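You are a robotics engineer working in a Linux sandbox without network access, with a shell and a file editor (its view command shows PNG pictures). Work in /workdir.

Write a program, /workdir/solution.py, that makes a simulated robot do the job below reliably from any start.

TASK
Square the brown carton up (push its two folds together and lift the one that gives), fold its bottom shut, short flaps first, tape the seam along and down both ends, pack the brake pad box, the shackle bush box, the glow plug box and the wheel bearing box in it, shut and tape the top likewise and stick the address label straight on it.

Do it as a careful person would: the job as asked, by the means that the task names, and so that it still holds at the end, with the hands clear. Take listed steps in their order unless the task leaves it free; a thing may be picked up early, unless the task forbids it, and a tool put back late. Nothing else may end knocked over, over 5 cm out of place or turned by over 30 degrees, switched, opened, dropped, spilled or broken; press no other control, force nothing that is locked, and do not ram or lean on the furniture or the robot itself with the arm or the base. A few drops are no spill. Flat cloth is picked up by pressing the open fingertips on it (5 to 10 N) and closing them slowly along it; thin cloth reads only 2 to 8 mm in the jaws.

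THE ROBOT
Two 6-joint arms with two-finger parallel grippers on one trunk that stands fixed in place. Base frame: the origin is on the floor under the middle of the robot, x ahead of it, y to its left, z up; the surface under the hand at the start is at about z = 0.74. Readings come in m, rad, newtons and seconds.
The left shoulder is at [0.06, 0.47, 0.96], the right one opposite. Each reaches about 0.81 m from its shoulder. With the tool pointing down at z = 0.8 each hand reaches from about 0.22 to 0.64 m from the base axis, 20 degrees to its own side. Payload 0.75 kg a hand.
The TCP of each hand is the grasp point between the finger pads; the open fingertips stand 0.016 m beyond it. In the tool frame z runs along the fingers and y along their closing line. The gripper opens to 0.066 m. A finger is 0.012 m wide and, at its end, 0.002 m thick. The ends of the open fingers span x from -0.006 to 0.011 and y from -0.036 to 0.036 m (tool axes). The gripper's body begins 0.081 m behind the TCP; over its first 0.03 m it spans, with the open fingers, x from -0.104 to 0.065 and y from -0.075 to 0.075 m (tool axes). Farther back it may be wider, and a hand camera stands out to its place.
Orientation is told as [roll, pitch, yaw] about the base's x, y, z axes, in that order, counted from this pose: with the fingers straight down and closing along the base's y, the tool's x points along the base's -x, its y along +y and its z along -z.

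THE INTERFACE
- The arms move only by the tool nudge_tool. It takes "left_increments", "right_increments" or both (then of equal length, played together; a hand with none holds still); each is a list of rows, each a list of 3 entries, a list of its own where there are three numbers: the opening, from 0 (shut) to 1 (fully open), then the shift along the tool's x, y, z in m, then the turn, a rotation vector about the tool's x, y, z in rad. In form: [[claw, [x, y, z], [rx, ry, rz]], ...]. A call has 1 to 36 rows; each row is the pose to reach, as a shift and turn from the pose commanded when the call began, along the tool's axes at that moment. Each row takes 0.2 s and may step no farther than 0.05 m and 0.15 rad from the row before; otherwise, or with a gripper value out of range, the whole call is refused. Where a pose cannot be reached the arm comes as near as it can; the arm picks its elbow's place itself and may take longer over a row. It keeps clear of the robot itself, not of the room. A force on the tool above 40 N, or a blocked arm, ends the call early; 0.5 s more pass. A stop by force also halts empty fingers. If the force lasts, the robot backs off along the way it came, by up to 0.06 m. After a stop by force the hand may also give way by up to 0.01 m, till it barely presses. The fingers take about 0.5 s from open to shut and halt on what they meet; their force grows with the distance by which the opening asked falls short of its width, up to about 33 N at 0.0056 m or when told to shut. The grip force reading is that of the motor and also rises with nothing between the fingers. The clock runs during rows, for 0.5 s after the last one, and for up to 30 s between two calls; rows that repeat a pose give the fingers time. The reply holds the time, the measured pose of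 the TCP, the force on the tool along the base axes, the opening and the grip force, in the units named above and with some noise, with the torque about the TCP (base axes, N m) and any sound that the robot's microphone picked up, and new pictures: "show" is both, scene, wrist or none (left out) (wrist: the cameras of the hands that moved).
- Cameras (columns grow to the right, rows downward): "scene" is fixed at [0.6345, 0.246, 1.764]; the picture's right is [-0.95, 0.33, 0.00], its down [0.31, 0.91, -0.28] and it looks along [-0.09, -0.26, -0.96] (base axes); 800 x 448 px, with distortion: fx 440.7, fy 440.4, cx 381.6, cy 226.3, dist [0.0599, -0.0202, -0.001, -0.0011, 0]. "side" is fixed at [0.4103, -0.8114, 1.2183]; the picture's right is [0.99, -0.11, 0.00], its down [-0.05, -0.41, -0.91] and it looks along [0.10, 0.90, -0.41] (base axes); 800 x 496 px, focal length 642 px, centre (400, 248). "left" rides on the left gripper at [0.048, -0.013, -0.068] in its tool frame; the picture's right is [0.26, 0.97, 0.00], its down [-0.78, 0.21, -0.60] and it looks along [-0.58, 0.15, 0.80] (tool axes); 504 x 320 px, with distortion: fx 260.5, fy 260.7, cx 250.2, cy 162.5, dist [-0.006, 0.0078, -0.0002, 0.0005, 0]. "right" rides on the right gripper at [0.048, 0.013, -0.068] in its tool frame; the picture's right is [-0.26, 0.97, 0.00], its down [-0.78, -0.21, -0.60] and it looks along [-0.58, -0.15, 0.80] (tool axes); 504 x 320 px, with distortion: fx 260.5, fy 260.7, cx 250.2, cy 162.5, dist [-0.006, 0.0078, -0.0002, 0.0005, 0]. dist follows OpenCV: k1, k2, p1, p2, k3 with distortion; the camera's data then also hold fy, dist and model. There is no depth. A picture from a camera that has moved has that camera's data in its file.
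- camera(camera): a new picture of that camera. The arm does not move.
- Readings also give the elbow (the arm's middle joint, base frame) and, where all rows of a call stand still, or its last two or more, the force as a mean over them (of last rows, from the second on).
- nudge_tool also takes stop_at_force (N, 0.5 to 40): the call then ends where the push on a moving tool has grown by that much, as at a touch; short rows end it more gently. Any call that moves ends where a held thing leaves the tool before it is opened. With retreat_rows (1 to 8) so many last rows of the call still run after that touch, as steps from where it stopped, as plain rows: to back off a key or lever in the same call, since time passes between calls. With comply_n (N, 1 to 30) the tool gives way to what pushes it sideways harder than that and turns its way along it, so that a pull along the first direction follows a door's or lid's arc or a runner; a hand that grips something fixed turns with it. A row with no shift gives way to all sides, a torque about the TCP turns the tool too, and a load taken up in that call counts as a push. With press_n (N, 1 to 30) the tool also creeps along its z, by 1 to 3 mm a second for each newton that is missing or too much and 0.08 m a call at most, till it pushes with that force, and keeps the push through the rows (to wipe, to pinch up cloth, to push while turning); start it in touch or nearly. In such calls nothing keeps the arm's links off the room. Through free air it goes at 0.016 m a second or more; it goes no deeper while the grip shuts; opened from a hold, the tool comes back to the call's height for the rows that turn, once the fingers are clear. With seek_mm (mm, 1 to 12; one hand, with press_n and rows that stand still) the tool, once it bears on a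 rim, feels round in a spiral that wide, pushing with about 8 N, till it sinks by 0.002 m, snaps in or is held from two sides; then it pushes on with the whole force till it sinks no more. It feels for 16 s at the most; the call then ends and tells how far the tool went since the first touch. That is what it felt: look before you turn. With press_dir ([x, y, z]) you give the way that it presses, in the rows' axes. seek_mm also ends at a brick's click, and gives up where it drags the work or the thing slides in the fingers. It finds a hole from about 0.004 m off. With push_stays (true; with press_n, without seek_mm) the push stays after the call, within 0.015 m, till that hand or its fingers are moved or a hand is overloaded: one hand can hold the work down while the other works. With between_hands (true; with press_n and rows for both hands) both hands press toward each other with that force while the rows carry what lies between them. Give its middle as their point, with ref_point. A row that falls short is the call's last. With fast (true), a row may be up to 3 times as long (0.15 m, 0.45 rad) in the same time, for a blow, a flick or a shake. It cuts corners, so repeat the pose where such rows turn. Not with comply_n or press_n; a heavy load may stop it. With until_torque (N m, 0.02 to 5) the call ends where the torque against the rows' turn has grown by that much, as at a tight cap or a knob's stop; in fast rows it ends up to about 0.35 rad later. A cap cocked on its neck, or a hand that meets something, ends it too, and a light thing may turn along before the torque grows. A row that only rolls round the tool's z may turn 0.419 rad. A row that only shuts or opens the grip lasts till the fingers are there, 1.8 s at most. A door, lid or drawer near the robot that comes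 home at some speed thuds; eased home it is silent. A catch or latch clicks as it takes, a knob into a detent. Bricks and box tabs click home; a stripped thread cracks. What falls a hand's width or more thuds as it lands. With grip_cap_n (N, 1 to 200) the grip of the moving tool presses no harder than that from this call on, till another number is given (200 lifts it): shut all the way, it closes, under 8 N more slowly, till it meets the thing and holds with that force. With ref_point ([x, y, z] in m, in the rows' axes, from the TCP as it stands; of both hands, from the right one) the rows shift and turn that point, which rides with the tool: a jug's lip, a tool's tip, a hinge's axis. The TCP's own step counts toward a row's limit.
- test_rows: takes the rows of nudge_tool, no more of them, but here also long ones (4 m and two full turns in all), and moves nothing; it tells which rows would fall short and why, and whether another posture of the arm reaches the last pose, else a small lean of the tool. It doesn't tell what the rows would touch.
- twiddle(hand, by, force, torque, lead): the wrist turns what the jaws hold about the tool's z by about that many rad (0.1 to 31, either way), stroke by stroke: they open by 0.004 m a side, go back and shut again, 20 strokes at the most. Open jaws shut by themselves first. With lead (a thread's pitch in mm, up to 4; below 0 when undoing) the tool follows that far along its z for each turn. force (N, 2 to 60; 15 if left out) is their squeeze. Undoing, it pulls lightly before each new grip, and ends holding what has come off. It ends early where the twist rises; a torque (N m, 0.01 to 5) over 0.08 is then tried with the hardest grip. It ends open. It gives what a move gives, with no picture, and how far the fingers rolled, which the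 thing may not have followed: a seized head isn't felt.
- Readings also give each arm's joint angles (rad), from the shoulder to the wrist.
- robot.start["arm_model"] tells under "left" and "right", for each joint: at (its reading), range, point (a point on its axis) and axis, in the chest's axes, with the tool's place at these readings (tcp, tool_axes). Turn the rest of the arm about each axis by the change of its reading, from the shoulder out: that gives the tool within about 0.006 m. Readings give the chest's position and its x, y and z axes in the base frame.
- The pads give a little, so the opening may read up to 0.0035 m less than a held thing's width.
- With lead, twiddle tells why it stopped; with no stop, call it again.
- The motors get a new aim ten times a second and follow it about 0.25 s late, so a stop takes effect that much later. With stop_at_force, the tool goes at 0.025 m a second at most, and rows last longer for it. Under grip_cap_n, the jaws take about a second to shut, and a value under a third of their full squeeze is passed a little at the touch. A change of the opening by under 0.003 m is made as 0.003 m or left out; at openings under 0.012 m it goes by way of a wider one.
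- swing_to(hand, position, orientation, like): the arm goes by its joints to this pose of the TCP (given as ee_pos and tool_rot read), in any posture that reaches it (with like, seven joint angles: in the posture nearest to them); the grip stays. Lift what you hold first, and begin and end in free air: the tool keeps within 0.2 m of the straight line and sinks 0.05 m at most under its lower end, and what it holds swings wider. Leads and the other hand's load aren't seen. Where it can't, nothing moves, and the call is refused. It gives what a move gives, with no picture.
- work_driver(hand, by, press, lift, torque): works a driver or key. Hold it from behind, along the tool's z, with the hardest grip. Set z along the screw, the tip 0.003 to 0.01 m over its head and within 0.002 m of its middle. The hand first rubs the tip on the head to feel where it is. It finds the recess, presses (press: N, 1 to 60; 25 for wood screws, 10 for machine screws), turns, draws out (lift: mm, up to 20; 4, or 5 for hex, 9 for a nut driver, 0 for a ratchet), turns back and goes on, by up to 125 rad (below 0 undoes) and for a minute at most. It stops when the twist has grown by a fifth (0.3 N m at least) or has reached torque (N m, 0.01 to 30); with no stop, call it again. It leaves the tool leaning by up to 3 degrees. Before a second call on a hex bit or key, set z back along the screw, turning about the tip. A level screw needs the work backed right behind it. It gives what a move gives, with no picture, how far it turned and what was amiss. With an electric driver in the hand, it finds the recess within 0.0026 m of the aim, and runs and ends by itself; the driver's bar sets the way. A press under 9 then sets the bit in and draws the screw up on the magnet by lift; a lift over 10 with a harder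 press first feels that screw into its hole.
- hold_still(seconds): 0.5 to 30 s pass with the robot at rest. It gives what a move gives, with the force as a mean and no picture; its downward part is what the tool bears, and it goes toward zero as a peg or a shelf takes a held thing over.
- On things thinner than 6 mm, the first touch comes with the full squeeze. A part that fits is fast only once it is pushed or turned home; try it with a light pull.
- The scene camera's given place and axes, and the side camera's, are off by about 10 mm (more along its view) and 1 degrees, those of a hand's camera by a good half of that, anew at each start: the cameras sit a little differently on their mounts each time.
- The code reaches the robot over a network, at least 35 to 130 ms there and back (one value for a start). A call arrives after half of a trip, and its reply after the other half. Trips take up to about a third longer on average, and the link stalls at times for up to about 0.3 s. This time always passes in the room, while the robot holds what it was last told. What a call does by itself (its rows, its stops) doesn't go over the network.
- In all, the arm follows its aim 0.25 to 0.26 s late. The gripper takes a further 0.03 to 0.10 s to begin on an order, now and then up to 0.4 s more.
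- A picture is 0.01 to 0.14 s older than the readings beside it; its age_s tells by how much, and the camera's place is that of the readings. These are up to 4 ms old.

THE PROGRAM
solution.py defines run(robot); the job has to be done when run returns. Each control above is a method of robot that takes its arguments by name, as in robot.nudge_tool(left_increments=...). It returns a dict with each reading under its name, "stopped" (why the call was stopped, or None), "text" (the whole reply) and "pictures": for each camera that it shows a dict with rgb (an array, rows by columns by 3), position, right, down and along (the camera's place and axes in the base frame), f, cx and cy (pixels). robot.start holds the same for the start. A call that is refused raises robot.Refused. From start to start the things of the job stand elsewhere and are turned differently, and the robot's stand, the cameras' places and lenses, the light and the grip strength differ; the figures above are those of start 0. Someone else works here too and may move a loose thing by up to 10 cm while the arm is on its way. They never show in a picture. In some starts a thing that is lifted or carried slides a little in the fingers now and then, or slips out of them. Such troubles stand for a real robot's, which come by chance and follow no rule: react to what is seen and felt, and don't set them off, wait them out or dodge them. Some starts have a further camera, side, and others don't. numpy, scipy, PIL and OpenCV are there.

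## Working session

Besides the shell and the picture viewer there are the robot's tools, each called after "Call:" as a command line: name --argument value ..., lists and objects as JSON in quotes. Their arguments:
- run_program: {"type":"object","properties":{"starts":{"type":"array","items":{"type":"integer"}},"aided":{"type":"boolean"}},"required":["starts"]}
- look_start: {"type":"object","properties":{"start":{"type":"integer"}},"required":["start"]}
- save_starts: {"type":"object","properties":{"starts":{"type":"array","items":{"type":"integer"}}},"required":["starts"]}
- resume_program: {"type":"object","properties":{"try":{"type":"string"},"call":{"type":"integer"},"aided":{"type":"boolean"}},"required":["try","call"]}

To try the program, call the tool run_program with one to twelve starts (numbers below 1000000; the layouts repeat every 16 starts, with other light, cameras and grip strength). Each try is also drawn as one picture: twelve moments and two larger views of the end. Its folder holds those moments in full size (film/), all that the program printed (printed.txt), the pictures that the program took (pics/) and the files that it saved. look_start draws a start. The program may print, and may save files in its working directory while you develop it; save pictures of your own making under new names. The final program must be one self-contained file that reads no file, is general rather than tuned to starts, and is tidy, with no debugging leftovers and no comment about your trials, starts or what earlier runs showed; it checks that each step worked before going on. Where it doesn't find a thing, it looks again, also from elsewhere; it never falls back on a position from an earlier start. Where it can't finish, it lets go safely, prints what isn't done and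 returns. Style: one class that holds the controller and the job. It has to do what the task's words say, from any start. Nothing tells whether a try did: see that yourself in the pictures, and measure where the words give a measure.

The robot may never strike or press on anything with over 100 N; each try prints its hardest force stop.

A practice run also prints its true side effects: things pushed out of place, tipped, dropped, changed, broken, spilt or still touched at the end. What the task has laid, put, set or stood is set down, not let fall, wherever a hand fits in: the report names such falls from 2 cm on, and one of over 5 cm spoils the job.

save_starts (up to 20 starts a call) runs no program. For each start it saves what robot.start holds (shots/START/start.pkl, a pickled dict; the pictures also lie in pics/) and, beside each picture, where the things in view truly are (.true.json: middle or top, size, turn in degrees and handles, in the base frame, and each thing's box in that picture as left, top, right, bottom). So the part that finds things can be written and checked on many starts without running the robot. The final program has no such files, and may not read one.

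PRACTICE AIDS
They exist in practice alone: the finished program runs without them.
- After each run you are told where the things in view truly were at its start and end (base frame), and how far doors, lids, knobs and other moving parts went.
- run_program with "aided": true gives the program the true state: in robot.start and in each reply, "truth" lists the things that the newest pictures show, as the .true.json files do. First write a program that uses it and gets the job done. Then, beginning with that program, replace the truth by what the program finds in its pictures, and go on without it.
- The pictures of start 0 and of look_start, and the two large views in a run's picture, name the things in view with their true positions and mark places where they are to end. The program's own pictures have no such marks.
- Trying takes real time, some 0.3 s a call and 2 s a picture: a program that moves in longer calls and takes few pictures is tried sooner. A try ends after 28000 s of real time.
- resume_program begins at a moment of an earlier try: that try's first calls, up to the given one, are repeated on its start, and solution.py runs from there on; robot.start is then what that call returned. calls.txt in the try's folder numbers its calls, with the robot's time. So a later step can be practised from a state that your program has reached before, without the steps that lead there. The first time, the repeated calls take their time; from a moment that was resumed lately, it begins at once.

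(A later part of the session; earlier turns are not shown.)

```bash
cd /workdir; cat src/66_flip.py; cat src/10_math.py
```

```text
    # ---- Turning over

    def flip_goal(self, hand, centre, height, yaw, roll, lean, gap=0.0, push=17):
        """The waypoint that sets a hand's fingertips on a long wall of the rolling carton."""
        out, up = SIDE[hand] * rot_z(yaw) @ Y, rot_z(yaw) @ rot_y(rad(roll)) @ Z
        point = at_height(centre, height) + out * (SHORT / 2 + 0.0015 + gap + TIP[0] * abs(np.sin(rad(lean))))
        return goal(point, tool(out * np.cos(rad(lean)) + up * np.sin(rad(lean)), up), float(hand == "right"), -push * out, TIP)

    def clamp(self, centre, height, yaw, roll, lean, *press):
        return (self.flip_goal("left", centre, height, yaw, 0, 50, *press),
                self.flip_goal("right", centre, height, yaw, roll, lean, *press))

    def slide(self, carton, place, yaw, later=()):
        """Slides the upturned carton to a place between both hands, in postures that serve for the later stages too."""
        reach = [self.clamp(carton.centre, height, carton.yaw, 0, 40, gap, 0)
                 for height, gap in ((0.953, 0.05), (0.856, 0.02), (0.856, 0.004))]
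        slide = [self.clamp(carton.centre, 0.856, carton.yaw, 0, 40, 0, 6), self.clamp(place, 0.856, yaw, 0, 40, 0, 6),
                 self.clamp(place, 0.856, yaw, 0, 40, 0.008, 0)]
        self.begin(paired([*reach, *slide, *later]), carton)
        self.move(paired(reach))
        self.move(paired(slide), step=0.008)

    def centred(self):
        """The carton; if it is still empty and has slid off the spot, it is brought back first."""
        carton = self.see_carton()
        if carton.rim == RIM or np.linalg.norm(carton.centre - self.spot) < 0.014 and abs(carton.yaw - SKEW) < rad(3.5):
            return carton
        self.slide(carton, self.spot, SKEW)
        self.move(paired([self.clamp(self.spot, height, SKEW, 0, 40, gap, 0) for height, gap in ((0.856, 0.02), (0.953, 0.05))]))
        self.park()
        return self.see_carton()

    def flip(self, carton, place):
        """Lifts the carton between both hands and rolls it upright: the right drives, the left is the pivot."""
        def do(stages, **options):
            self.move(paired(stages), **options)

        both = self.clamp
        take = [both(place, 0.853, 0, 0, 12, 0.008, 0), both(place, 0.853, 0, 0, 12)]
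        lift = [both(place, 0.876, 0, 0, 11), both(place, 0.93, 0, 0, 5)]
        roll = [both(place, 0.93, 0, -angle, lean) for angle, lean in ((60, 0), (120, 0), (180, -5))]
        lower = [both(place, height, 0, -180, -12) for height in (0.83, 0.818, 0.810, 0.803, 0.796)]
        self.slide(carton, place, 0, take + lift + roll + lower)
        do(take, step=0.005, hold=2)
        do(lift, step=0.012, turn=0.03)
        self.peek()
        do(roll, turn=0.06)
        self.peek()
        for stage in lower:
            do([stage], step=0.007, turn=0.015)
            if min(self.pose(h)[0][2] - self.aim[h].p[2] for h in HANDS) > 0.003:
                break
        self.peek()
        height = self.where("right")[2]
        do([both(place, height, 0, -180, -12, 0.004, 0), both(place, height + 0.01, 0, -180, -25, 0.02, 0),
            both(place, 0.95, 0, -180, -30, 0.05, 0)])

    def spread(self, carton):
        """Bends the long top flaps out, so that they stay out of the way."""
        def both(angle, push=0, radius=0.057):
            poses = []
            for h in HANDS:
                out = SIDE[h] * rot_z(carton.yaw) @ Y
                normal = slant(out, 90 - angle)
                point = at_height(carton.centre, 0.845) + SHORT / 2 * out + radius * slant(-out, angle) - 0.004 * normal
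                poses.append(self.within_reach(h, goal(point, tool(slant(out, 25), -out), 0, push * normal, TIP)))
            return poses

        inside = [both(12, 0, 0.11), both(25)]
        bend = [both(0, 2), both(-25, 4), both(-50, 5), both(-75, 5), both(-90, 5), both(-105, 5)]
        leave = [both(-80), both(-55), both(-35), both(-25, 0, 0.12)]
        self.begin(paired(inside + bend + leave), carton)
        self.move(paired(inside))
        self.move(paired(bend), step=0.012, hold=3)
        self.peek()
        self.move(paired(leave), step=0.02)

    def drag(self, carton, place, yaw):
        """Slides the open carton sideways, with the open right hand against the inside of a long wall."""
        side = np.sign(place[1] - carton.centre[1])

        def inside(centre, yaw, height, gap=0.0):
            wall = side * rot_z(yaw) @ Y
            return goal(at_height(centre, height) + (0.074 - gap) * wall, tool(slant(-wall, 8), wall), 1, by=NAIL)

        down = [inside(carton.centre, carton.yaw, 0.95, 0.04), inside(carton.centre, carton.yaw, 0.81, 0.015)]
        slide = [inside(carton.centre, carton.yaw, 0.81), inside(place, yaw, 0.81)]
        up = [inside(place, yaw, 0.81, 0.02), inside(place, yaw, 0.95, 0.04)]
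        self.begin({"right": down + slide + up}, carton)
        self.go("right", *down)
        self.go("right", *slide, step=0.012, hold=1)
        self.go("right", *up)

# ---- Geometry

def unit(v):
    return np.asarray(v, float) / np.linalg.norm(v)


def spin(vector):
    return Rotation.from_rotvec(vector).as_matrix()


def rotvec(R):
    return Rotation.from_matrix(R).as_rotvec()


def rot_x(a):
    return np.array([[1, 0, 0], [0, np.cos(a), -np.sin(a)], [0, np.sin(a), np.cos(a)]])


def rot_y(a):
    return np.array([[np.cos(a), 0, np.sin(a)], [0, 1, 0], [-np.sin(a), 0, np.cos(a)]])


def rot_z(a):
    return np.array([[np.cos(a), -np.sin(a), 0], [np.sin(a), np.cos(a), 0], [0, 0, 1]])


def wrap(angle, period=np.pi):
    return (angle + period / 2) % period - period / 2


def at_height(point, z):
    return np.array([point[0], point[1], z])


def slant(direction, degrees):
    """The upright tipped toward a level direction."""
    return Z * np.cos(rad(degrees)) + np.asarray(direction) * np.sin(rad(degrees))


def tool(back, camera):
    """Tool axes from the way back along the fingers and the side that the hand's camera is on."""
    z = -unit(back)
    x = unit(camera - z * (camera @ z))
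    return np.column_stack([x, np.cross(z, x), z])


def goal(point, R, grip=None, force=ZERO, by=ZERO):
    """A waypoint that brings the tool's point `by` to `point`, pushing with `force`."""
    return SimpleNamespace(p=np.asarray(point, float) - R @ by, R=R, grip=grip, force=np.asarray(force, float))


def watching(point, out, lean, distance):
    """A waypoint from which a hand's camera, standing off toward `out`, looks at a point."""
    return goal(point, tool(slant(out, lean), out), 1.0, by=EYE + distance * GAZE)


def shifted(w, shift, grip=None, force=ZERO):
    return goal(w.p + shift, w.R, w.grip if grip is None else grip, force)


def blend(a, b, t):
    return goal(a.p + (b.p - a.p) * t, spin(rotvec(b.R @ a.R.T) * t) @ a.R, b.grip, a.force + (b.force - a.force) * t)


def paired(stages):
    """The ways of both hands through stages that each hold a left and a right waypoint."""
    return dict(zip(HANDS, zip(*stages)))


def steps(a, b, step, turn):
    """How many rows it takes from waypoint a to waypoint b."""
    spans = (np.linalg.norm(b.p - a.p) / step, np.linalg.norm(rotvec(b.R @ a.R.T)) / turn,
             np.linalg.norm(b.force - a.force) / 4)
    return max(1, int(np.ceil(max(spans) - 1e-6)))


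# ---- The arms' kinematics

def chain(hand, q):
    """Elbow, wrist, TCP and tool axes at these joint angles."""
    a = q * JOINT_SIGN[hand]
    R = rot_z(a[0]) @ rot_y(a[1])
    elbow = SHOULDER[hand] + R @ UPPER_ARM
    R = R @ rot_y(a[2] - np.pi / 2)
    wrist = elbow + FOREARM * R[:, 0]
    R = R @ rot_x(a[3]) @ rot_y(a[4]) @ rot_x(a[5]) @ LINK_TO_TOOL
    return elbow, wrist, wrist + HAND_LENGTH * R[:, 2], R


def forward(hand, q):
    return chain(hand, q)[2:]


def postures(hand, p, R):
    """The joint angles that give this pose, for both bends of the wrist; none if it is too far."""
    w = p - HAND_LENGTH * R[:, 2] - SHOULDER[hand]
    reach, upper, crank = np.linalg.norm(w), np.linalg.norm(UPPER_ARM), np.arctan2(UPPER_ARM[0], UPPER_ARM[2])
    if not 0.05 < reach < upper + FOREARM - 1e-4:
        return []
    a0 = np.arctan2(w[1], w[0])
    a1 = np.arccos(w[2] / reach) - np.arccos((upper ** 2 + reach ** 2 - FOREARM ** 2) / (2 * upper * reach)) - crank
    a2 = np.pi - np.arccos((upper ** 2 + FOREARM ** 2 - reach ** 2) / (2 * upper * FOREARM)) + crank
    M = (rot_z(a0) @ rot_y(a1 + a2 - np.pi / 2)).T @ R @ LINK_TO_TOOL.T
    return [JOINT_SIGN[hand] * [a0, a1, a2, np.arctan2(s * M[1, 0], -s * M[2, 0]),
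                                s * np.arccos(np.clip(M[0, 0], -1, 1)), np.arctan2(s * M[0, 1], s * M[0, 2])]
            for s in (1, -1)]


def nearest_posture(hand, p, R, near):
    return min(postures(hand, p, R), key=lambda q: np.abs(q - near).sum(), default=None)


def ease(q):
    """How far a posture is from the joints' limits and from a stretched elbow (rad)."""
    return min((q - JOINT_LOW).min(), (JOINT_HIGH - q).min(), q[2] - 0.4)


def best_posture(hand, way, offsets):
    """The posture to begin a way in, and the least ease that it leaves along the way."""
    dense = [blend(a, b, t) for a, b in zip(way, way[1:]) for t in np.linspace(0, 1, steps(a, b, 0.03, 0.12) + 1)[1:]]
    best = None, -9
    for first in postures(hand, way[0].p, way[0].R):
        q, least = first, min(ease(first - offsets), 0.3 + 0.01 * np.sign(first[4]))
        for w in dense:
            last, q = q, nearest_posture(hand, w.p, w.R, q)
            if q is None:
                return None, -9
            least = min(least, ease(q - offsets), 0.9 - np.abs(q - last).max())
        if least > best[1]:
            best = first, least
    return best


def route(hand, start, end, count):
    """Postures from start to end: straight in the joints, but arched where the hand would sink on the way."""
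    shares, points = np.linspace(0, 1, count + 1)[:, None], hand_points(OPENING)
    for arch in np.arange(0, 0.4, 0.04):
        way = start + shares * (end - start) - arch * np.sin(np.pi * shares) * np.eye(6)[1]
        lows = [p[2] + (points @ R[2]).min() for p, R in map(partial(forward, hand), way)]
        if min(lows) > min(lows[0], lows[-1]) - 0.004:
            break
    return way


def yielding(hand, q, direction, force, moment):
    """How far the command has to lead the joints for them to stand at q, having come from `direction`."""
    def state(angles):
        elbow, wrist, p, R = chain(hand, angles)
        return LINK_WEIGHT @ [elbow[2], wrist[2], wrist[2] + 0.07 * R[2, 2]], p, R

    energy, p, R = state(q)
    weight, load = np.zeros(6), np.zeros(6)
    for j in range(6):
        e, pj, Rj = state(q + 1e-5 * np.eye(6)[j])
        D = Rj @ R.T
        weight[j] = (e - energy) / 1e-5
        load[j] = (force @ (pj - p) + moment @ [D[2, 1], D[0, 2], D[1, 0]]) / 1e-5
    return SAG * weight + direction * (FRICTION + LOAD_FRICTION * np.abs(weight)) + load / STIFFNESS
```

```bash
cd /workdir; cat src/40_control.py; cat src/00_head.py
```

```text
class CartonJob:
    """The controller of both arms and the job that they do. A step that fails raises RuntimeError."""

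    def __init__(self, robot):
        self.robot = robot
        self.reply = robot.start
        self.errors = {name: np.zeros(15) for name in CAMERAS}
        self.posture = {h: self.joints(h) for h in HANDS}
        self.aim = {h: goal(*self.pose(h), grip=1.0) for h in HANDS}
        self.command = dict(self.aim)
        self.direction = {h: np.zeros(6) for h in HANDS}
        self.load = {h: None for h in HANDS}
        self.adrift = set()  # hands whose commanded pose is known only roughly
        self.views = {}  # the pictures taken since the last move
        self.heard = ""
        self.spot = self.edge = self.label = self.gun_rest = self.gun = self.carton = self.carried = None
        self.boxes, self.attempt = {}, 0
        self.gun_out = False  # taken from its place and not laid back yet

    # ---- Readings

    def call(self, name, **arguments):
        reply = getattr(self.robot, name)(**arguments)
        self.reply = {**self.reply, **reply}
        self.heard += reply["text"].partition("heard:")[2].partition("\n")[0]
        if name != "camera":
            self.views = {}
        return reply

    def read_pose(self, hand):
        turn = Rotation.from_euler("xyz", self.reply[hand + "_tool_rot"]).as_matrix()
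        return np.array(self.reply[hand + "_ee_pos"]), turn @ DOWN

    def joints(self, hand):
        """The joint angles as they are read."""
        coarse = np.delete(self.reply[hand + "_joint angles"], 2)
        fine = nearest_posture(hand, *self.read_pose(hand), coarse)
        return fine if fine is not None and np.abs(fine - coarse).max() < 0.01 else coarse

    def pose(self, hand):
        """Where the tool truly is."""
        return tool_pose(hand, self.joints(hand), self.errors[hand])

    def standing(self, hand, q, grip):
        """The waypoint at which the tool is when the arm truly stands at q."""
        return shifted(goal(*forward(hand, q), grip), self.errors[hand][6:9])

    def where(self, hand, point=TIP):
        p, R = self.pose(hand)
        return p + R @ point

    def opening(self, hand):
        return self.reply[hand + "_opening"]

    def holds(self, hand, width):
        return abs(self.opening(hand) - width) < 0.008

    # ---- Motion

    def lead(self, hand, q, force, grip):
        """The pose to command so that the arm truly stands at q and pushes with `force`."""
        self.direction[hand] = np.clip(self.direction[hand] + (q - self.posture[hand]) / 0.003, -1, 1)
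        self.posture[hand] = q
        moment, load = ZERO, self.load[hand]
        if load:
            R = forward(hand, q)[1]
            moment = np.cross(R @ load.point, force) + np.cross(R @ load.middle, load.weight * Z)
            force = force + load.weight * Z
        lead = yielding(hand, q, self.direction[hand], force, moment)
        return goal(*forward(hand, q - self.errors[hand][:6] + lead), grip)

    def swing(self, hand, q):
        """Goes to a posture by the joints, which also makes the commanded pose known again."""
        grip = self.aim[hand].grip
        command = self.lead(hand, q, ZERO, grip)
        self.call("swing_to", hand=hand, position=command.p.tolist(), like=np.insert(q, 2, 0).tolist(),
                  orientation=Rotation.from_matrix(command.R @ DOWN).as_euler("xyz").tolist())
        self.command[hand], self.aim[hand] = command, self.standing(hand, q, grip)
        self.adrift.discard(hand)

    def recover(self, hand, known):
        """Takes up the place where a stop has left the arm; `known` if that is the commanded pose now."""
        q = self.joints(hand) + self.errors[hand][:6]
        grip = self.command[hand].grip
        self.posture[hand], self.direction[hand] = q, np.zeros(6)
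        self.aim[hand], self.command[hand] = goal(*self.pose(hand), grip), goal(*self.read_pose(hand), grip)
        self.adrift.add(hand)
        if not known:
            with suppress(self.robot.Refused):
                self.swing(hand, q)

    def play(self, commands, hold, **options):
        """Sends commanded poses, the same number for each hand, in as few calls as may be."""
        rows, last = [], {h: self.command[h] for h in commands}
        for poses in zip(*commands.values()):
            target = dict(zip(commands, poses))
            count = max(steps(last[h], target[h], 0.049, 0.148) for h in target)
            rows += [{h: blend(last[h], target[h], (i + 1) / count) for h in target} for i in range(count)]
            last = target
        rows += [last] * hold
        while rows:
            count = 1
            while count < min(36, len(rows)) and all(
                    np.linalg.norm(rotvec(self.command[h].R.T @ w.R)) < 2.9 for h, w in rows[count].items()):
                count += 1
            for h in commands:
                base = self.command[h]
                options[h + "_increments"] = [[float(row[h].grip), (base.R.T @ (row[h].p - base.p)).tolist(),
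                                               rotvec(base.R.T @ row[h].R).tolist()] for row in rows[:count]]
            reply = self.call("nudge_tool", **options)
            self.command.update(rows[count - 1])
            if reply["stopped"] or "out of reach" in reply["text"]:
                for h in HANDS if reply["stopped"] else commands:
                    self.recover(h, "measured one" in reply["text"])
                raise RuntimeError("a move ended early: " + str(reply["stopped"] or "out of reach"))
            rows = rows[count:]

    def move(self, ways, step=0.03, turn=0.12, hold=0, **options):
        """Moves hands in step along straight lines through their waypoints."""
        aim, posture, path = dict(self.aim), dict(self.posture), {h: [] for h in ways}
        for points in zip(*ways.values()):
            count = max(steps(aim[h], w, step, turn) for h, w in zip(ways, points))
            for h, w in zip(ways, points):
                w = shifted(w, ZERO, aim[h].grip if w.grip is None else w.grip, w.force)
                for i in range(count):
                    on = blend(aim[h], w, (i + 1) / count)
                    posture[h] = nearest_posture(h, on.p - self.errors[h][6:9], on.R, posture[h])
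                    if posture[h] is None:
                        raise RuntimeError(f"the {h} hand cannot reach {on.p.round(2)}")
                    path[h].append((posture[h], on.force, on.grip))
                aim[h] = w
        self.aim = aim
        self.play({h: [self.lead(h, *row) for row in path[h]] for h in ways}, hold, **options)

    def go(self, hand, *way, **options):
        self.move({hand: way}, **options)

    def grip(self, hand, opening, hold=3, **options):
        self.go(hand, shifted(self.aim[hand], ZERO, opening, self.aim[hand].force), hold=hold, **options)

    def travel(self, wanted, grips=None, hold=0):
        """Moves hands through free air to the postures wanted."""
        for h, q in wanted.items():
            if h in self.adrift:
                with suppress(self.robot.Refused):
                    self.swing(h, self.posture[h])
            if q[4] * self.posture[h][4] < 0:  # rows cannot lead the wrist through its straight position
                way = route(h, self.posture[h], q, 30)
                first, last = np.flatnonzero(np.abs(way[:, 4]) < 0.4)[[0, -1]]
                self.travel({h: way[max(first - 1, 0)]})
                self.swing(h, way[min(last + 1, 30)])
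        count = 1 + int(max(np.abs(q - self.posture[h]).max() for h, q in wanted.items()) / 0.1)
        commands = {}
        for h, q in wanted.items():
            self.aim[h] = self.standing(h, q, (grips or {}).get(h, self.aim[h].grip))
            commands[h] = [self.lead(h, on, ZERO, self.aim[h].grip) for on in route(h, self.posture[h], q, count)[1:]]
        self.play(commands, hold)

    def plan(self, hand, way):
        return best_posture(hand, [shifted(w, -self.errors[hand][6:9]) for w in way], self.errors[hand][:6])

    def within_reach(self, hand, w, by=TIP, margin=0.1):
        """The waypoint, leaning about the fingertips toward the shoulder as far as the reach demands."""
        point, options = w.p + w.R @ by, []
        axis = unit(np.cross(-w.R[:, 2], SHOULDER[hand] - point))
        for angle in rad(np.arange(0, 46, 2)):
            leaning = goal(point, spin(angle * axis) @ w.R, w.grip, w.force, by)
            least = self.plan(hand, [leaning])[1]
            options.append((min(least, margin) - 0.1 * angle, leaning))
            if least > margin:
                break
        return max(options, key=lambda option: option[0])[1]

    def easiest(self, hand, ways):
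        """The first of the ways that a hand can go with ease, else the best."""
        return max(ways, key=lambda way: min(self.plan(hand, way)[1], 0.06))

    def begin(self, ways, thing=None, hold=0):
        """Travels to the first waypoints, in postures that serve for the whole ways, and sees that the thing is still there."""
        firsts = {h: self.plan(h, way) for h, way in ways.items()}
        for h, (_, least) in firsts.items():
            if least < 0:
                raise RuntimeError(f"the {h} hand cannot go the way from {ways[h][0].p.round(2)}")
        self.travel({h: q for h, (q, _) in firsts.items()}, {h: way[0].grip for h, way in ways.items()}, hold)
        if thing:
            self.confirm(thing, *ways)

    def park(self, *hands):
        """Takes hands up beside the work, where their cameras look at it."""
        rest = {h: watching(SPOT + [-0.01, 0, 0.11], SIDE[h] * Y, 16, 0.47) for h in hands or HANDS}
        self.travel({h: postures(h, w.p, w.R)[0] for h, w in rest.items()}, {h: 1.0 for h in rest}, hold=1)

    # ---- Pictures

    def view(self, name, picture):
        U, _, V = np.linalg.svd(np.column_stack([picture["right"], picture["down"], picture["along"]]))
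        K = np.array([[picture["f"], 0, picture["cx"]], [0, picture.get("fy", picture["f"]), picture["cy"]], [0, 0, 1]])
        maps = cv2.initUndistortRectifyMap(K, np.array(picture.get("dist", np.zeros(5))), None, K, picture["rgb"].shape[1::-1], cv2.CV_32F)
        rgb = cv2.remap(picture["rgb"], *maps, cv2.INTER_CUBIC, borderMode=cv2.BORDER_REPLICATE)
        view = SimpleNamespace(name=name, rgb=rgb, K=K, position=np.array(picture["position"]), axes=U @ V)
        if name in HANDS:
            p, R = self.read_pose(name)
            view.joints, view.mount = self.joints(name), (R.T @ (view.position - p), R.T @ view.axes)
        view.pose = camera_pose(view, self.errors[name])
        return view

    def look(self, *names):
        for name in names or CAMERAS:
            if name not in self.views:
                self.views[name] = self.view(name, self.call("camera", camera=name)["pictures"][name])
        return [self.views[name] for name in names or CAMERAS]

    def calibrate(self):
        """Looks round the table and works the errors of the joints and cameras out from the pictures."""
        views = [self.view(name, self.robot.start["pictures"][name]) for name in CAMERAS]
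        for h in HANDS:
            self.swing(h, self.posture[h])
        for left, right in zip(SURVEY["left"], SURVEY["right"]):
            self.travel({"left": np.array(left), "right": np.array(right)}, hold=1)
            views += self.look(*HANDS)
        self.park()
        views += self.look(*HANDS)
        masks = {}
        for h in HANDS:
            fingers = np.percentile([v.rgb.max(2) for v in views if v.name == h], 75, axis=0) < 60
            masks[h] = cv2.erode((~fingers).astype(np.uint8), np.ones((9, 9)))
        self.errors, misses = adjust(views, *tracks(views, masks))
        if np.median(misses) > 1:
            raise RuntimeError("the pictures do not agree with each other")
        for v in views:
            v.pose = camera_pose(v, self.errors[v.name])
        for h in HANDS:
            self.posture[h] = self.joints(h) + self.errors[h][:6]
            self.aim[h] = self.standing(h, self.posture[h], 1.0)
        return views

"""Squares a flat carton up, tapes its bottom, packs four boxes in it, tapes its top and labels it."""
from contextlib import suppress
from functools import partial
from itertools import islice, product
from types import SimpleNamespace

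import cv2
import numpy as np
from scipy.sparse import coo_matrix
from scipy.sparse.csgraph import connected_components
from scipy.spatial.transform import Rotation

X, Y, Z = np.eye(3)
ZERO = np.zeros(3)
rad = np.radians

# ---- The robot
HANDS = ("left", "right")
CAMERAS = ("left", "right", "scene")
SIDE = {"left": 1, "right": -1}
DOWN = np.diag([-1.0, 1.0, -1.0])
LINK_TO_TOOL = np.array([[0.0, 0, 1], [0, 1, 0], [-1, 0, 0]])
SHOULDER = {h: np.array([0.06, 0.47 * SIDE[h], 0.96]) for h in HANDS}
JOINT_SIGN = {"left": np.array([-1.0, 1, 1, -1, 1, -1]), "right": np.ones(6)}
JOINT_LOW = np.array([-3.054, -1.815, 0.035, -3.054, -1.833, -3.054])
JOINT_HIGH = np.array([3.054, 1.222, 3.107, 3.054, 2.199, 3.054])
UPPER_ARM, FOREARM, HAND_LENGTH = np.array([0.06, 0, 0.3]), 0.3, 0.1997
OPENING = 0.066
TIP = np.array([0.00475, 0, 0.016])  # middle of the fingers' ends, tool axes
NAIL = np.array([0.0095, 0, 0.016])  # their edge on the camera's side
EYE, GAZE = np.array([0.048, 0, -0.068]), np.array([-0.5, 0, 0.866])  # a hand's camera, and where it sees best
# How the soft joints yield: to the links' weight, to their own friction, and to a load.
LINK_WEIGHT = 9.81 * np.array([0.9, 0.6, 0.9])
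SAG = np.array([0, 2.1, 2.3, 15, 8, 0]) * 1e-3
FRICTION = np.array([4.3, 2.5, 9.0, 4, 3.3, 7]) * 1e-3
LOAD_FRICTION = np.array([0, 1.2, 0.1, 0, 0, 0]) * 1e-3
STIFFNESS = np.array([75.0, 250, 220, 50, 110, 15])
SHOULDER_TORQUE = 9.0  # about the upright axis; with more the arm counts as blocked
# Joint poses that show the table from many sides while they exercise every joint.
SURVEY = {
    "left": [[0.3, 0.6, 1.0, 0.4, 1.9, -1.9], [-0.1, -0.2, 1.7, 0.5, 1.1, -1.9], [0.4, 0.4, 1.2, 0.0, 1.6, -0.8],
             [1.0, 0.0, 2.0, -0.6, 0.8, -0.8], [1.4, -0.4, 2.1, -0.7, 1.5, -0.7], [-0.6, -0.3, 2.3, 0.8, 1.8, 0.5],
             [0.4, 0.2, 1.9, 1.1, 1.0, 0.4], [0.7, 0.4, 0.9, 0.0, 1.5, 1.0], [0.5, 0.5, 1.2, 0.3, 1.7, 1.2],
             [0.4, 0.0, 1.7, 0.9, 0.9, 1.4]],
    "right": [[0.8, -0.1, 2.0, 0.9, 0.5, 1.9], [0.5, 0.4, 1.3, 0.6, 0.9, 1.9], [1.0, -0.1, 1.8, 0.0, 1.2, 1.0],
              [1.3, -0.2, 1.9, -0.4, 1.1, 1.0], [0.9, 0.5, 1.2, -0.8, 1.3, 0.7], [0.5, 0.7, 0.7, 0.6, 1.9, -0.2],
              [-0.4, -0.4, 2.3, 1.0, 1.5, 0.4], [0.6, 0.4, 1.1, -0.2, 1.5, -1.6], [0.4, -0.7, 2.3, 0.0, 0.5, -1.1],
              [0.2, -0.1, 1.7, 0.0, 1.6, 0.2]],
}
# Expected errors of a camera: six joint offsets, the shift of the arm's foot, the shift and the turn of the mount.
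WRIST_PRIOR = [0.02, 0.01, 0.01, 0.04, 0.04, 0.04] + [0.006, 0.006, 0.003] + [0.006] * 6
FIXED_PRIOR = [1.0] * 6 + [0.012] * 3 + [1.0] * 3 + [0.02] * 3
TOOL_PRIOR, JOINT_NOISE = 0.003, 0.001  # of the tool's place, and of a joint's reading

# ---- The things
TABLE = 0.74
LONG, SHORT, HEIGHT, FLAP = 0.223, 0.153, 0.101, 0.075  # the carton, between the middles of its walls
FLOOR, RIM, UPTURNED = 0.748, 0.845, 0.9165  # heights in the upright carton, and of the rim of the upturned one
BOXES = {"brake pad box": (0.1, 0.052, 0.038), "shackle bush box": (0.08, 0.044, 0.04),
         "glow plug box": (0.1, 0.036, 0.024), "wheel bearing box": (0.056, 0.056, 0.022)}
BOX_COLOURS = dict(zip(BOXES, ("red", "green", "yellow", "blue")))
# A colour meets all of its rows: a * log(red / green) + b * log(blue / green) + c * log(green) > d.
COLOURS = {"red": [(1, 0, 0, 0.55), (1, 1, 0, 0.3)], "green": [(-1, 0, 0, 0.17), (0, -1, 0, 0.17)],
           "yellow": [(-1, 0, 0, -0.25), (1, 0, 0, -0.1), (-1, -1, 0, 0.38)], "blue": [(-1, 1, 0, 0.4), (0, 1, 0, 0.2)],
           "orange": [(1, 0, 0, 0.17), (0, -1, 0, 0.6), (0, 0, 1, 4)], "white": [(0, 1, 0, -0.17), (0, 0, 1, 5.1)],
           "dark": [(0, 0, -1, -4.5), (0, 1, 0, -0.15), (-1, 0, 0, -0.15)]}
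ROLL, ROLLER = np.array([0.126, 0.026, 0]), np.array([0.235, -0.033, 0])  # of the tape gun, from its handle's middle
PLATE = np.array([[0.232, -0.038], [0.175, -0.027], [0.054, -0.014], [0.054, 0.041], [0.16, 0.042], [0.24, -0.031]])
SEAT = np.array([-0.012, -0.029, rad(51), 0])  # how the gun sits in the hand, give or take
LABEL, FEEDER = (0.114, 0.076), (0.118, 0.12, 0.075)
# The boxes go in a heap in the middle, clear of the short flaps' swing: how far along, and how high over the floor.
SLOTS = {"brake pad box": (-0.027, 0), "shackle bush box": (0.031, 0),
         "glow plug box": (0.002, 0.04), "wheel bearing box": (0.002, 0.064)}
SPOT, SKEW = np.array([0.385, -0.135, TABLE]), rad(-15)  # where and how turned both hands reach all of the carton
```

```bash
cd /workdir; cat src/50_find.py; cat dev/dry2.py dev/final.sh dev/build.sh; cat dev/sol_all.py
```

```text
    # ---- Finding things

    def look_round(self, point, turn):
        """Pictures of a point from another side, by the hands that are free and reach there."""
        ways = {h: [self.within_reach(h, watching(at_height(point, max(point[2], 0.81)), SIDE[h] * rot_z(rad(turn)) @ Y, 10, 0.42))]
                for h in HANDS if not self.load[h]}
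        ways = {h: way for h, way in ways.items() if self.plan(h, way)[1] > 0.03}
        if not ways:
            return []
        self.begin(ways, hold=1)
        views = self.look(*ways, "scene")
        self.park(*ways)
        return views

    def seek(self, name, searches, point, sure=0.7, views=None):
        """Tries the searches till one is sure of its find; failing that, with pictures from other sides as well."""
        views = views or self.look()
        for turn in (35, -25, 70, None):
            for search in searches:
                found = search(views)
                if found.quality > sure:
                    return found
            views = views + (self.look_round(point, turn) if turn else [])
        raise RuntimeError(f"the {name} is not to be seen")

    def confirm(self, thing, *hands):
        """Makes sure that a thing has not been moved while the hands were on their way."""
        views, free = self.look(*hands, "scene"), np.zeros(len(thing.row))
        free[:3] = 0.11, 0.11, 0.5
        here = fit(views, thing.model, thing.row, free / 20, 100)
        if here.quality < 0.65 and fit(views, thing.model, thing.row, free, 2500).quality > here.quality + 0.15:
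            raise RuntimeError("the thing has been moved")

    def find_lying(self):
        """The carton on its side: flat, square or anything between."""
        carton = self.seek("carton", [partial(fit, model=lying_carton, start=[0.42, -0.12, 0, rad(shear)], crowd=4000,
                                              spread=[0.16, 0.22, 0.7, rad(play)]) for shear, play in ((2, 0), (90, 28), (32, 30))], SPOT)
        carton.yaw, carton.shear = carton.row[2:]
        carton.centre = at_height(carton.row, TABLE) - 0.075 * np.cos(carton.shear) * rot_z(carton.yaw) @ Y
        return carton

    def find_carton(self, rim, place, yaw, views=None):
        """The standing carton, expected at a place, with the angles of its long and of its short flaps."""
        def search(wider):
            return partial(fit, model=partial(standing_carton, rim=rim), start=np.r_[place[:2], yaw, rad([90, 15, 50, 15, 50])],
                           spread=np.r_[wider * np.array([0.04, 0.04, 0.2]), 0.14, rad([80, 65, 80, 65])], crowd=1500 * wider)

        carton = self.carton = self.seek("carton", [search(1), search(3)], at_height(place, rim), 0.66, views)
        carton.centre, carton.yaw, carton.rim = at_height(carton.row, TABLE), carton.row[2], rim
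        carton.flaps = {"long": np.degrees(carton.row[4::2]), "short": np.degrees(carton.row[5::2])}
        return carton

    def see_carton(self, views=None):
        return self.find_carton(self.carton.rim, self.carton.centre, self.carton.yaw, views)

    def has_flaps(self, kind, least, most):
        """Whether both flaps of a kind stand within these angles; if they do not seem to, it looks from other sides as well."""
        def within(carton):
            return all(least < angle < most for angle in carton.flaps[kind])

        top = at_height(self.carton.centre, self.carton.rim)
        return within(self.see_carton()) or within(self.see_carton(self.look(*HANDS) + self.look_round(top, 35)))

    def find_box(self, name, views=None):
        """A box on the table, first near where it last was; it lies flat unless another face fits clearly better."""
        def search(views, middle, spread):
            rough, finds = fit(views, partial(colour_patch, size=sizes[0], colour=colour), middle[:2], spread, 1500), []
            while len(finds) < 3 and not any(found.quality > 0.75 for found in finds):
                model = partial(lying_box, size=sizes[len(finds)], colour=colour)
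                finds.append(fit(views, model, [*rough.row, 0, TABLE], [0.04, 0.04, 1.7, 0], 600))
            return max(finds, key=lambda found: found.quality + 0.08 * (found is finds[0]))

        sizes, colour = np.array(BOXES[name])[[[0, 1, 2], [0, 2, 1], [1, 2, 0]]], BOX_COLOURS[name]
        areas = [(np.array([0.49, 0.08, TABLE]), [0.29, 0.36])]
        if name in self.boxes:
            areas.insert(0, (self.boxes[name].centre, [0.13, 0.13]))
        searches = [partial(search, middle=middle, spread=spread) for middle, spread in areas]
        return box_found(self.seek(name, searches, areas[0][0], 0.72, views))

    def find_gun(self):
        """The tape gun, lying on its side plate with its nose ahead, or else in whatever way it has fallen."""
        def search(views):
            finds = [fit(views, fallen_gun, [0.45, -0.44, 0, rad(dip), rad(tilt)], [0.22, 0.24, 3.4, rad(play), rad(8)], 6000)
                     for dip, play, tilt in ((0, 6, 0), (0, 8, 180), (-20, 8, -90), (48, 10, -90), (-6, 8, 90))]
            return max(finds, key=lambda found: found.score)

        area = np.array([0.47, -0.45, 0.76])
        self.begin({"right": [watching(area, -Y, 0, 0.42)]}, hold=1)
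        gun = fit(self.look(), lying_gun, [0.38, -0.45, 0], [0.15, 0.22, 0.5], 3000)
        gun.handle, gun.axes = at_height(gun.row, TABLE + 0.029), rot_z(gun.row[2])
        if gun.quality < 0.75:
            gun = self.seek("tape gun", [search], area, 0.75, self.look() + self.look_round(area, 35) + self.look_round(area, -25))
            gun.handle, gun.axes = (part[0] for part in resting_gun(gun.row[None]))
        gun.centre, gun.yaw = at_height(gun.handle, TABLE), wrap(gun.row[2], 2 * np.pi)
        return gun

    def find_label(self, views=None):
        label = self.seek("label", [partial(fit, model=lying_label, start=[0.4, 0.24, 0], spread=[0.19, 0.22, 0.8], crowd=4000)],
                          np.array([0.4, 0.24, TABLE]), 0.75, views)
        label.centre, label.yaw = at_height(label.row, TABLE + FEEDER[2]), label.row[2]
        return label

    def is_taped(self):
        """Whether tape runs all along the seam and down both ends, as far as any camera can see them."""
        carton = self.see_carton()
        (e, n, _), top = rot_z(carton.yaw).T, at_height(carton.centre, carton.rim + 0.002)
        views = self.look() + self.look_round(top, 45)
        seam = tape_contrast(views, top + np.outer(np.linspace(-0.1, 0.1, 11), e), Z, n).max(0)
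        tails = [tape_contrast(views, top + (LONG / 2 + 0.002) * out - np.outer([0.02, 0.028, 0.036], Z), out, n).max()
                 for out in (e, -e)]
        return (np.ma.hstack([seam, *tails]) > 0.22).filled(True).all()

    def is_upright(self):
        """The shut, upturned carton has the same outline as the upright one, but shows its tape."""
        carton = self.find_carton(RIM, self.spot, 0)
        e, n, _ = rot_z(carton.yaw).T
        seam = at_height(carton.centre, UPTURNED) + np.outer(np.linspace(-0.08, 0.08, 5), e)
        if tape_contrast(self.look(), seam, Z, n).mean(1).min() > 0.3:
            carton.rim = UPTURNED
        return carton.rim == RIM

    def is_packed(self, name):
        carton = self.see_carton()
        along, height = SLOTS[name]
        start = [*(carton.centre + along * rot_z(carton.yaw) @ X)[:2], carton.yaw + np.pi / 2, FLOOR + height]
        found = fit(self.look(), partial(lying_box, size=np.array(BOXES[name]), colour=BOX_COLOURS[name]), start, [0.06, 0.04, 1.6, 0.01])
        return found.shares[BOX_COLOURS[name]] > 0.25

    def is_labelled(self):
        carton = self.see_carton()
        found = fit(self.look(), stuck_label, [*carton.centre[:2], carton.yaw], [0.06, 0.06, 0.6])
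        return found.shares["white"] > 0.5 and abs(found.row[2] - carton.yaw) < rad(10)

    def survey(self):
        """Calibrates, finds everything that the job needs and chooses where to work."""
        views = self.calibrate()
        self.edge = fit(views, table_edge, [0.26], [0.08], 100).row[0]
        views = [view for view in views if view.name in ("left", "scene")]
        self.label = self.find_label(views)
        self.boxes = {name: self.find_box(name, views) for name in BOXES}
        self.gun_rest = self.find_gun()
        self.choose_spot()

    def choose_spot(self):
        ahead = np.clip(self.edge + 0.103 - SPOT[0], 0, 0.01)
        self.spot = self.roomiest([SPOT + [ahead, 0.6 * ahead - aside, 0] for aside in (0, 0.01, 0.02)], lambda place: np.vstack(
            [footprint(place, yaw, LONG, SHORT) for yaw in (np.pi / 2, np.pi / 4, SKEW)]))

    def surroundings(self, but=None):
        """What stands near the work, as blocks."""
        axes = rot_z(self.label.yaw)
        feeder = block(at_height(self.label.centre, TABLE) + 0.014 * axes[:, 0], axes, [0.142, 0.12, 0.152])
        platform = block([0, 0, 0.79], np.eye(3), [0.36, 1.2, 0.08])
        return [box for name, box in self.boxes.items() if name != but] + gun_blocks(self.gun_rest) + [feeder, platform]

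    def roomiest(self, places, points):
        """The first place where `points(place)` keep well clear of the surroundings, else the best one."""
        blocks = self.surroundings()
        return max(places, key=lambda place: min(clearance(points(place), blocks), 0.02))

import sys,time; sys.path.insert(0,'/workdir/dev')
import devjob
from devjob import *
from lay import truth,flat
src=open('/workdir/dev/dry.py').read(); exec(src[src.index('class Fake'):src.index('f=Fake()')])
ROLL=[(0.53,-0.385),(0.51,-0.515),(0.48,-0.43),(0.50,-0.375),(0.50,-0.53),(0.495,-0.44),(0.445,-0.44),(0.54,-0.385),(0.51,-0.445),(0.485,-0.49),(0.505,-0.445),(0.445,-0.52),(0.496,-0.377),(0.51,-0.44),(0.515,-0.46),(0.46,-0.48)]
devjob.say=lambda *a:None
class Fk(Fake):
    def put(s,h,p,R,tag):
        q=nearest_posture(h,p,R,s.q[h]); s.p[h]=(p,R); j=s.j
        fn=[f.name for f in traceback.extract_stack() if f.filename.endswith('/job.py') and f.name not in('play','move','go','grip','do','call','swing','<lambda>','<genexpr>')]
        key='.'.join(fn[1:][-2:] if fn[-1] not in('travel','begin') else fn[-3:])+':'+h[0]
        if q is None: s.bad[key+' REACH']=p.round(2); return
        if ease(q)<0.02 or (tag!='swing' and np.abs(q-s.q[h]).max()>0.6): s.bad[key+' LIMIT']=q.round(2)
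        s.q[h]=q
        if j.spot is not None:
            P=p+hand_points(0.066*s.g[h])@R.T; B=dict(j.boxes); S=j.surroundings(); B.update(feeder=S[-2],plat=S[-1]); B.pop(j.cur,None)
            if 'gun' not in key and 'tape' not in key: B.update({f'gun{i}':S[-8+i] for i in range(6)})
            if 'label' in key: B.pop('feeder')
            for n,b in B.items():
                c=clearance(P,[b]); k=key+' '+(n[:3] if n[:3]=='gun' else n[:6])
                if c<0.006: s.bad[k]=min(s.bad.get(k,9),round(c*1000))
def ffit(views,model,start,spread,crowd=0,outline=None): return NS(model=model,row=np.array(start,float),quality=0.7,shares={})
class D(Dev):
    cur=None
    def peek(s):pass
    def pushing_place(s,f):
        t=time.time(); r=super().pushing_place(f); s.log.append(f'[{(r.centre-f.centre)[:2]} yaw {np.degrees(f.yaw):.0f}>{np.degrees(r.yaw):.0f} {r.push:.0f}N]'); return r
    def pose(s,h): return (s.aim[h].p,s.aim[h].R) if hasattr(s,'aim') else super().pose(h)
    def look(s,*a):return []
    def confirm(s,*a):pass
    heard=property(lambda s:"rip",lambda s,v:None)
    def holds(s,*a):return True
    def calibrate(s): s.park(); return []
    def survey(s):
        s.park(); K=s.known; s.gun_rest=s.find_gun(); s.edge=round((s.gun_rest.centre[0]-0.11-0.006)/0.05)*0.05+0.006; s.label=s.find_label()
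        s.boxes={n:block(K[n]['centre'],rot_z(rad(K[n]['yaw'])),K[n]['size']) for n in BOXES}; s.choose_spot()
    def find_label(s): t=s.known['address label']; return NS(centre=np.array(t['centre']),yaw=rad(t['yaw']+90),row=ZERO)
    def find_gun(s):
        s.begin({"right": [watching([0.47,-0.45,0.76], -Y, 0, 0.42)]}); t=s.known['red tape gun']; return NS(centre=np.array(t['handles'][0]),handle=np.array(t['handles'][0]),yaw=rad(t['yaw']),axes=rot_z(rad(t['yaw'])))
    def find_lying(s):
        if s.i>1: return NS(centre=np.array([0.455,-0.2,TABLE]),yaw=-0.1,shear=rad(90))
        LF,u=flat(s.known); return NS(centre=at_height(LF-0.185*u,TABLE),yaw=np.arctan2(-u[0],u[1]),shear=rad(2))
    def peek(s): pass
    def has_flaps(s,*a): return True
    def find_carton(s,rim,place,yaw,views=None):
        s.carton=NS(centre=place,yaw=yaw,rim=rim,flaps={"long":np.array([-50*(rim==RIM)]*2)}); return s.carton
    def move_box(s,n):
        s.cur=n; r=super().move_box(n); s.cur=None; return r
    def is_taped(s): s.look_round(at_height(s.spot,s.carton.rim),45)
    def is_upright(s): s.find_carton(RIM,s.spot,0)
    def is_packed(s,n): pass
    def is_labelled(s): pass
for L in map(int,sys.argv[1:] or range(16)):
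    f=Fk(); f.bad={}; j=f.j=D(f); job.fit=ffit; j.known=truth(L); j.log=[]; j.quiet=True
    j.known['red tape gun']=dict(handles=[[ROLL[L][0]-0.125,ROLL[L][1]-0.03,0.769]],yaw=2,centre=ZERO,size=ZERO)
    j.attempt=0
    for j.i,(n,act,done) in enumerate(j.steps()):
        try: act(); j.park()
        except RuntimeError as e: print('  FAIL',n,e,[f.name for f in traceback.extract_tb(e.__traceback__)][1:5]); j.load['right']=None; j.park()
        try: done()
        except AttributeError: pass
    print(L,'spot',j.spot[:2],'t%.0f'%f.t,*j.log,{k:v for k,v in f.bad.items() if not('plat' in k and v>=0)},flush=True)
#!/bin/bash
bash /workdir/dev/build.sh
python3 - <<'P'
import re,ast
s=open('/workdir/dev/job.py').read()
s=re.sub(r'(?m)^ *self\.peek\(\)\n','',s)
s=re.sub(r'\n{3,}(?=    )','\n\n',s); s=re.sub(r'\n{4,}','\n\n\n',s); s=re.sub(r'(?<=\S)\n(    # ---- )',r'\n\n\1',s)
ast.parse(s); assert 'peek' not in s
open('/workdir/solution.py','w').write(s)
names=set(re.findall(r'(?m)^\s*def (\w+)',s))|{n for l in re.findall(r'(?m)^([A-Z_, ]+) = ',s) for n in re.findall(r'\w+',l)}
print('unused',[n for n in names if len(re.findall(r'\b'+n+r'\b',s))<2],'lines',s.count('\n'),'widest',max(map(len,s.split('\n'))))
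P
#!/bin/bash
cat /workdir/src/[0-9]*.py > /workdir/dev/job.py
import sys; sys.path.insert(0,'/workdir/dev')
from devjob import *
def run(robot):
    j=Dev(robot); j.peeking=()
    try: j.all()
    except Exception as e: say('CRASHED',traceback.format_exc())
```

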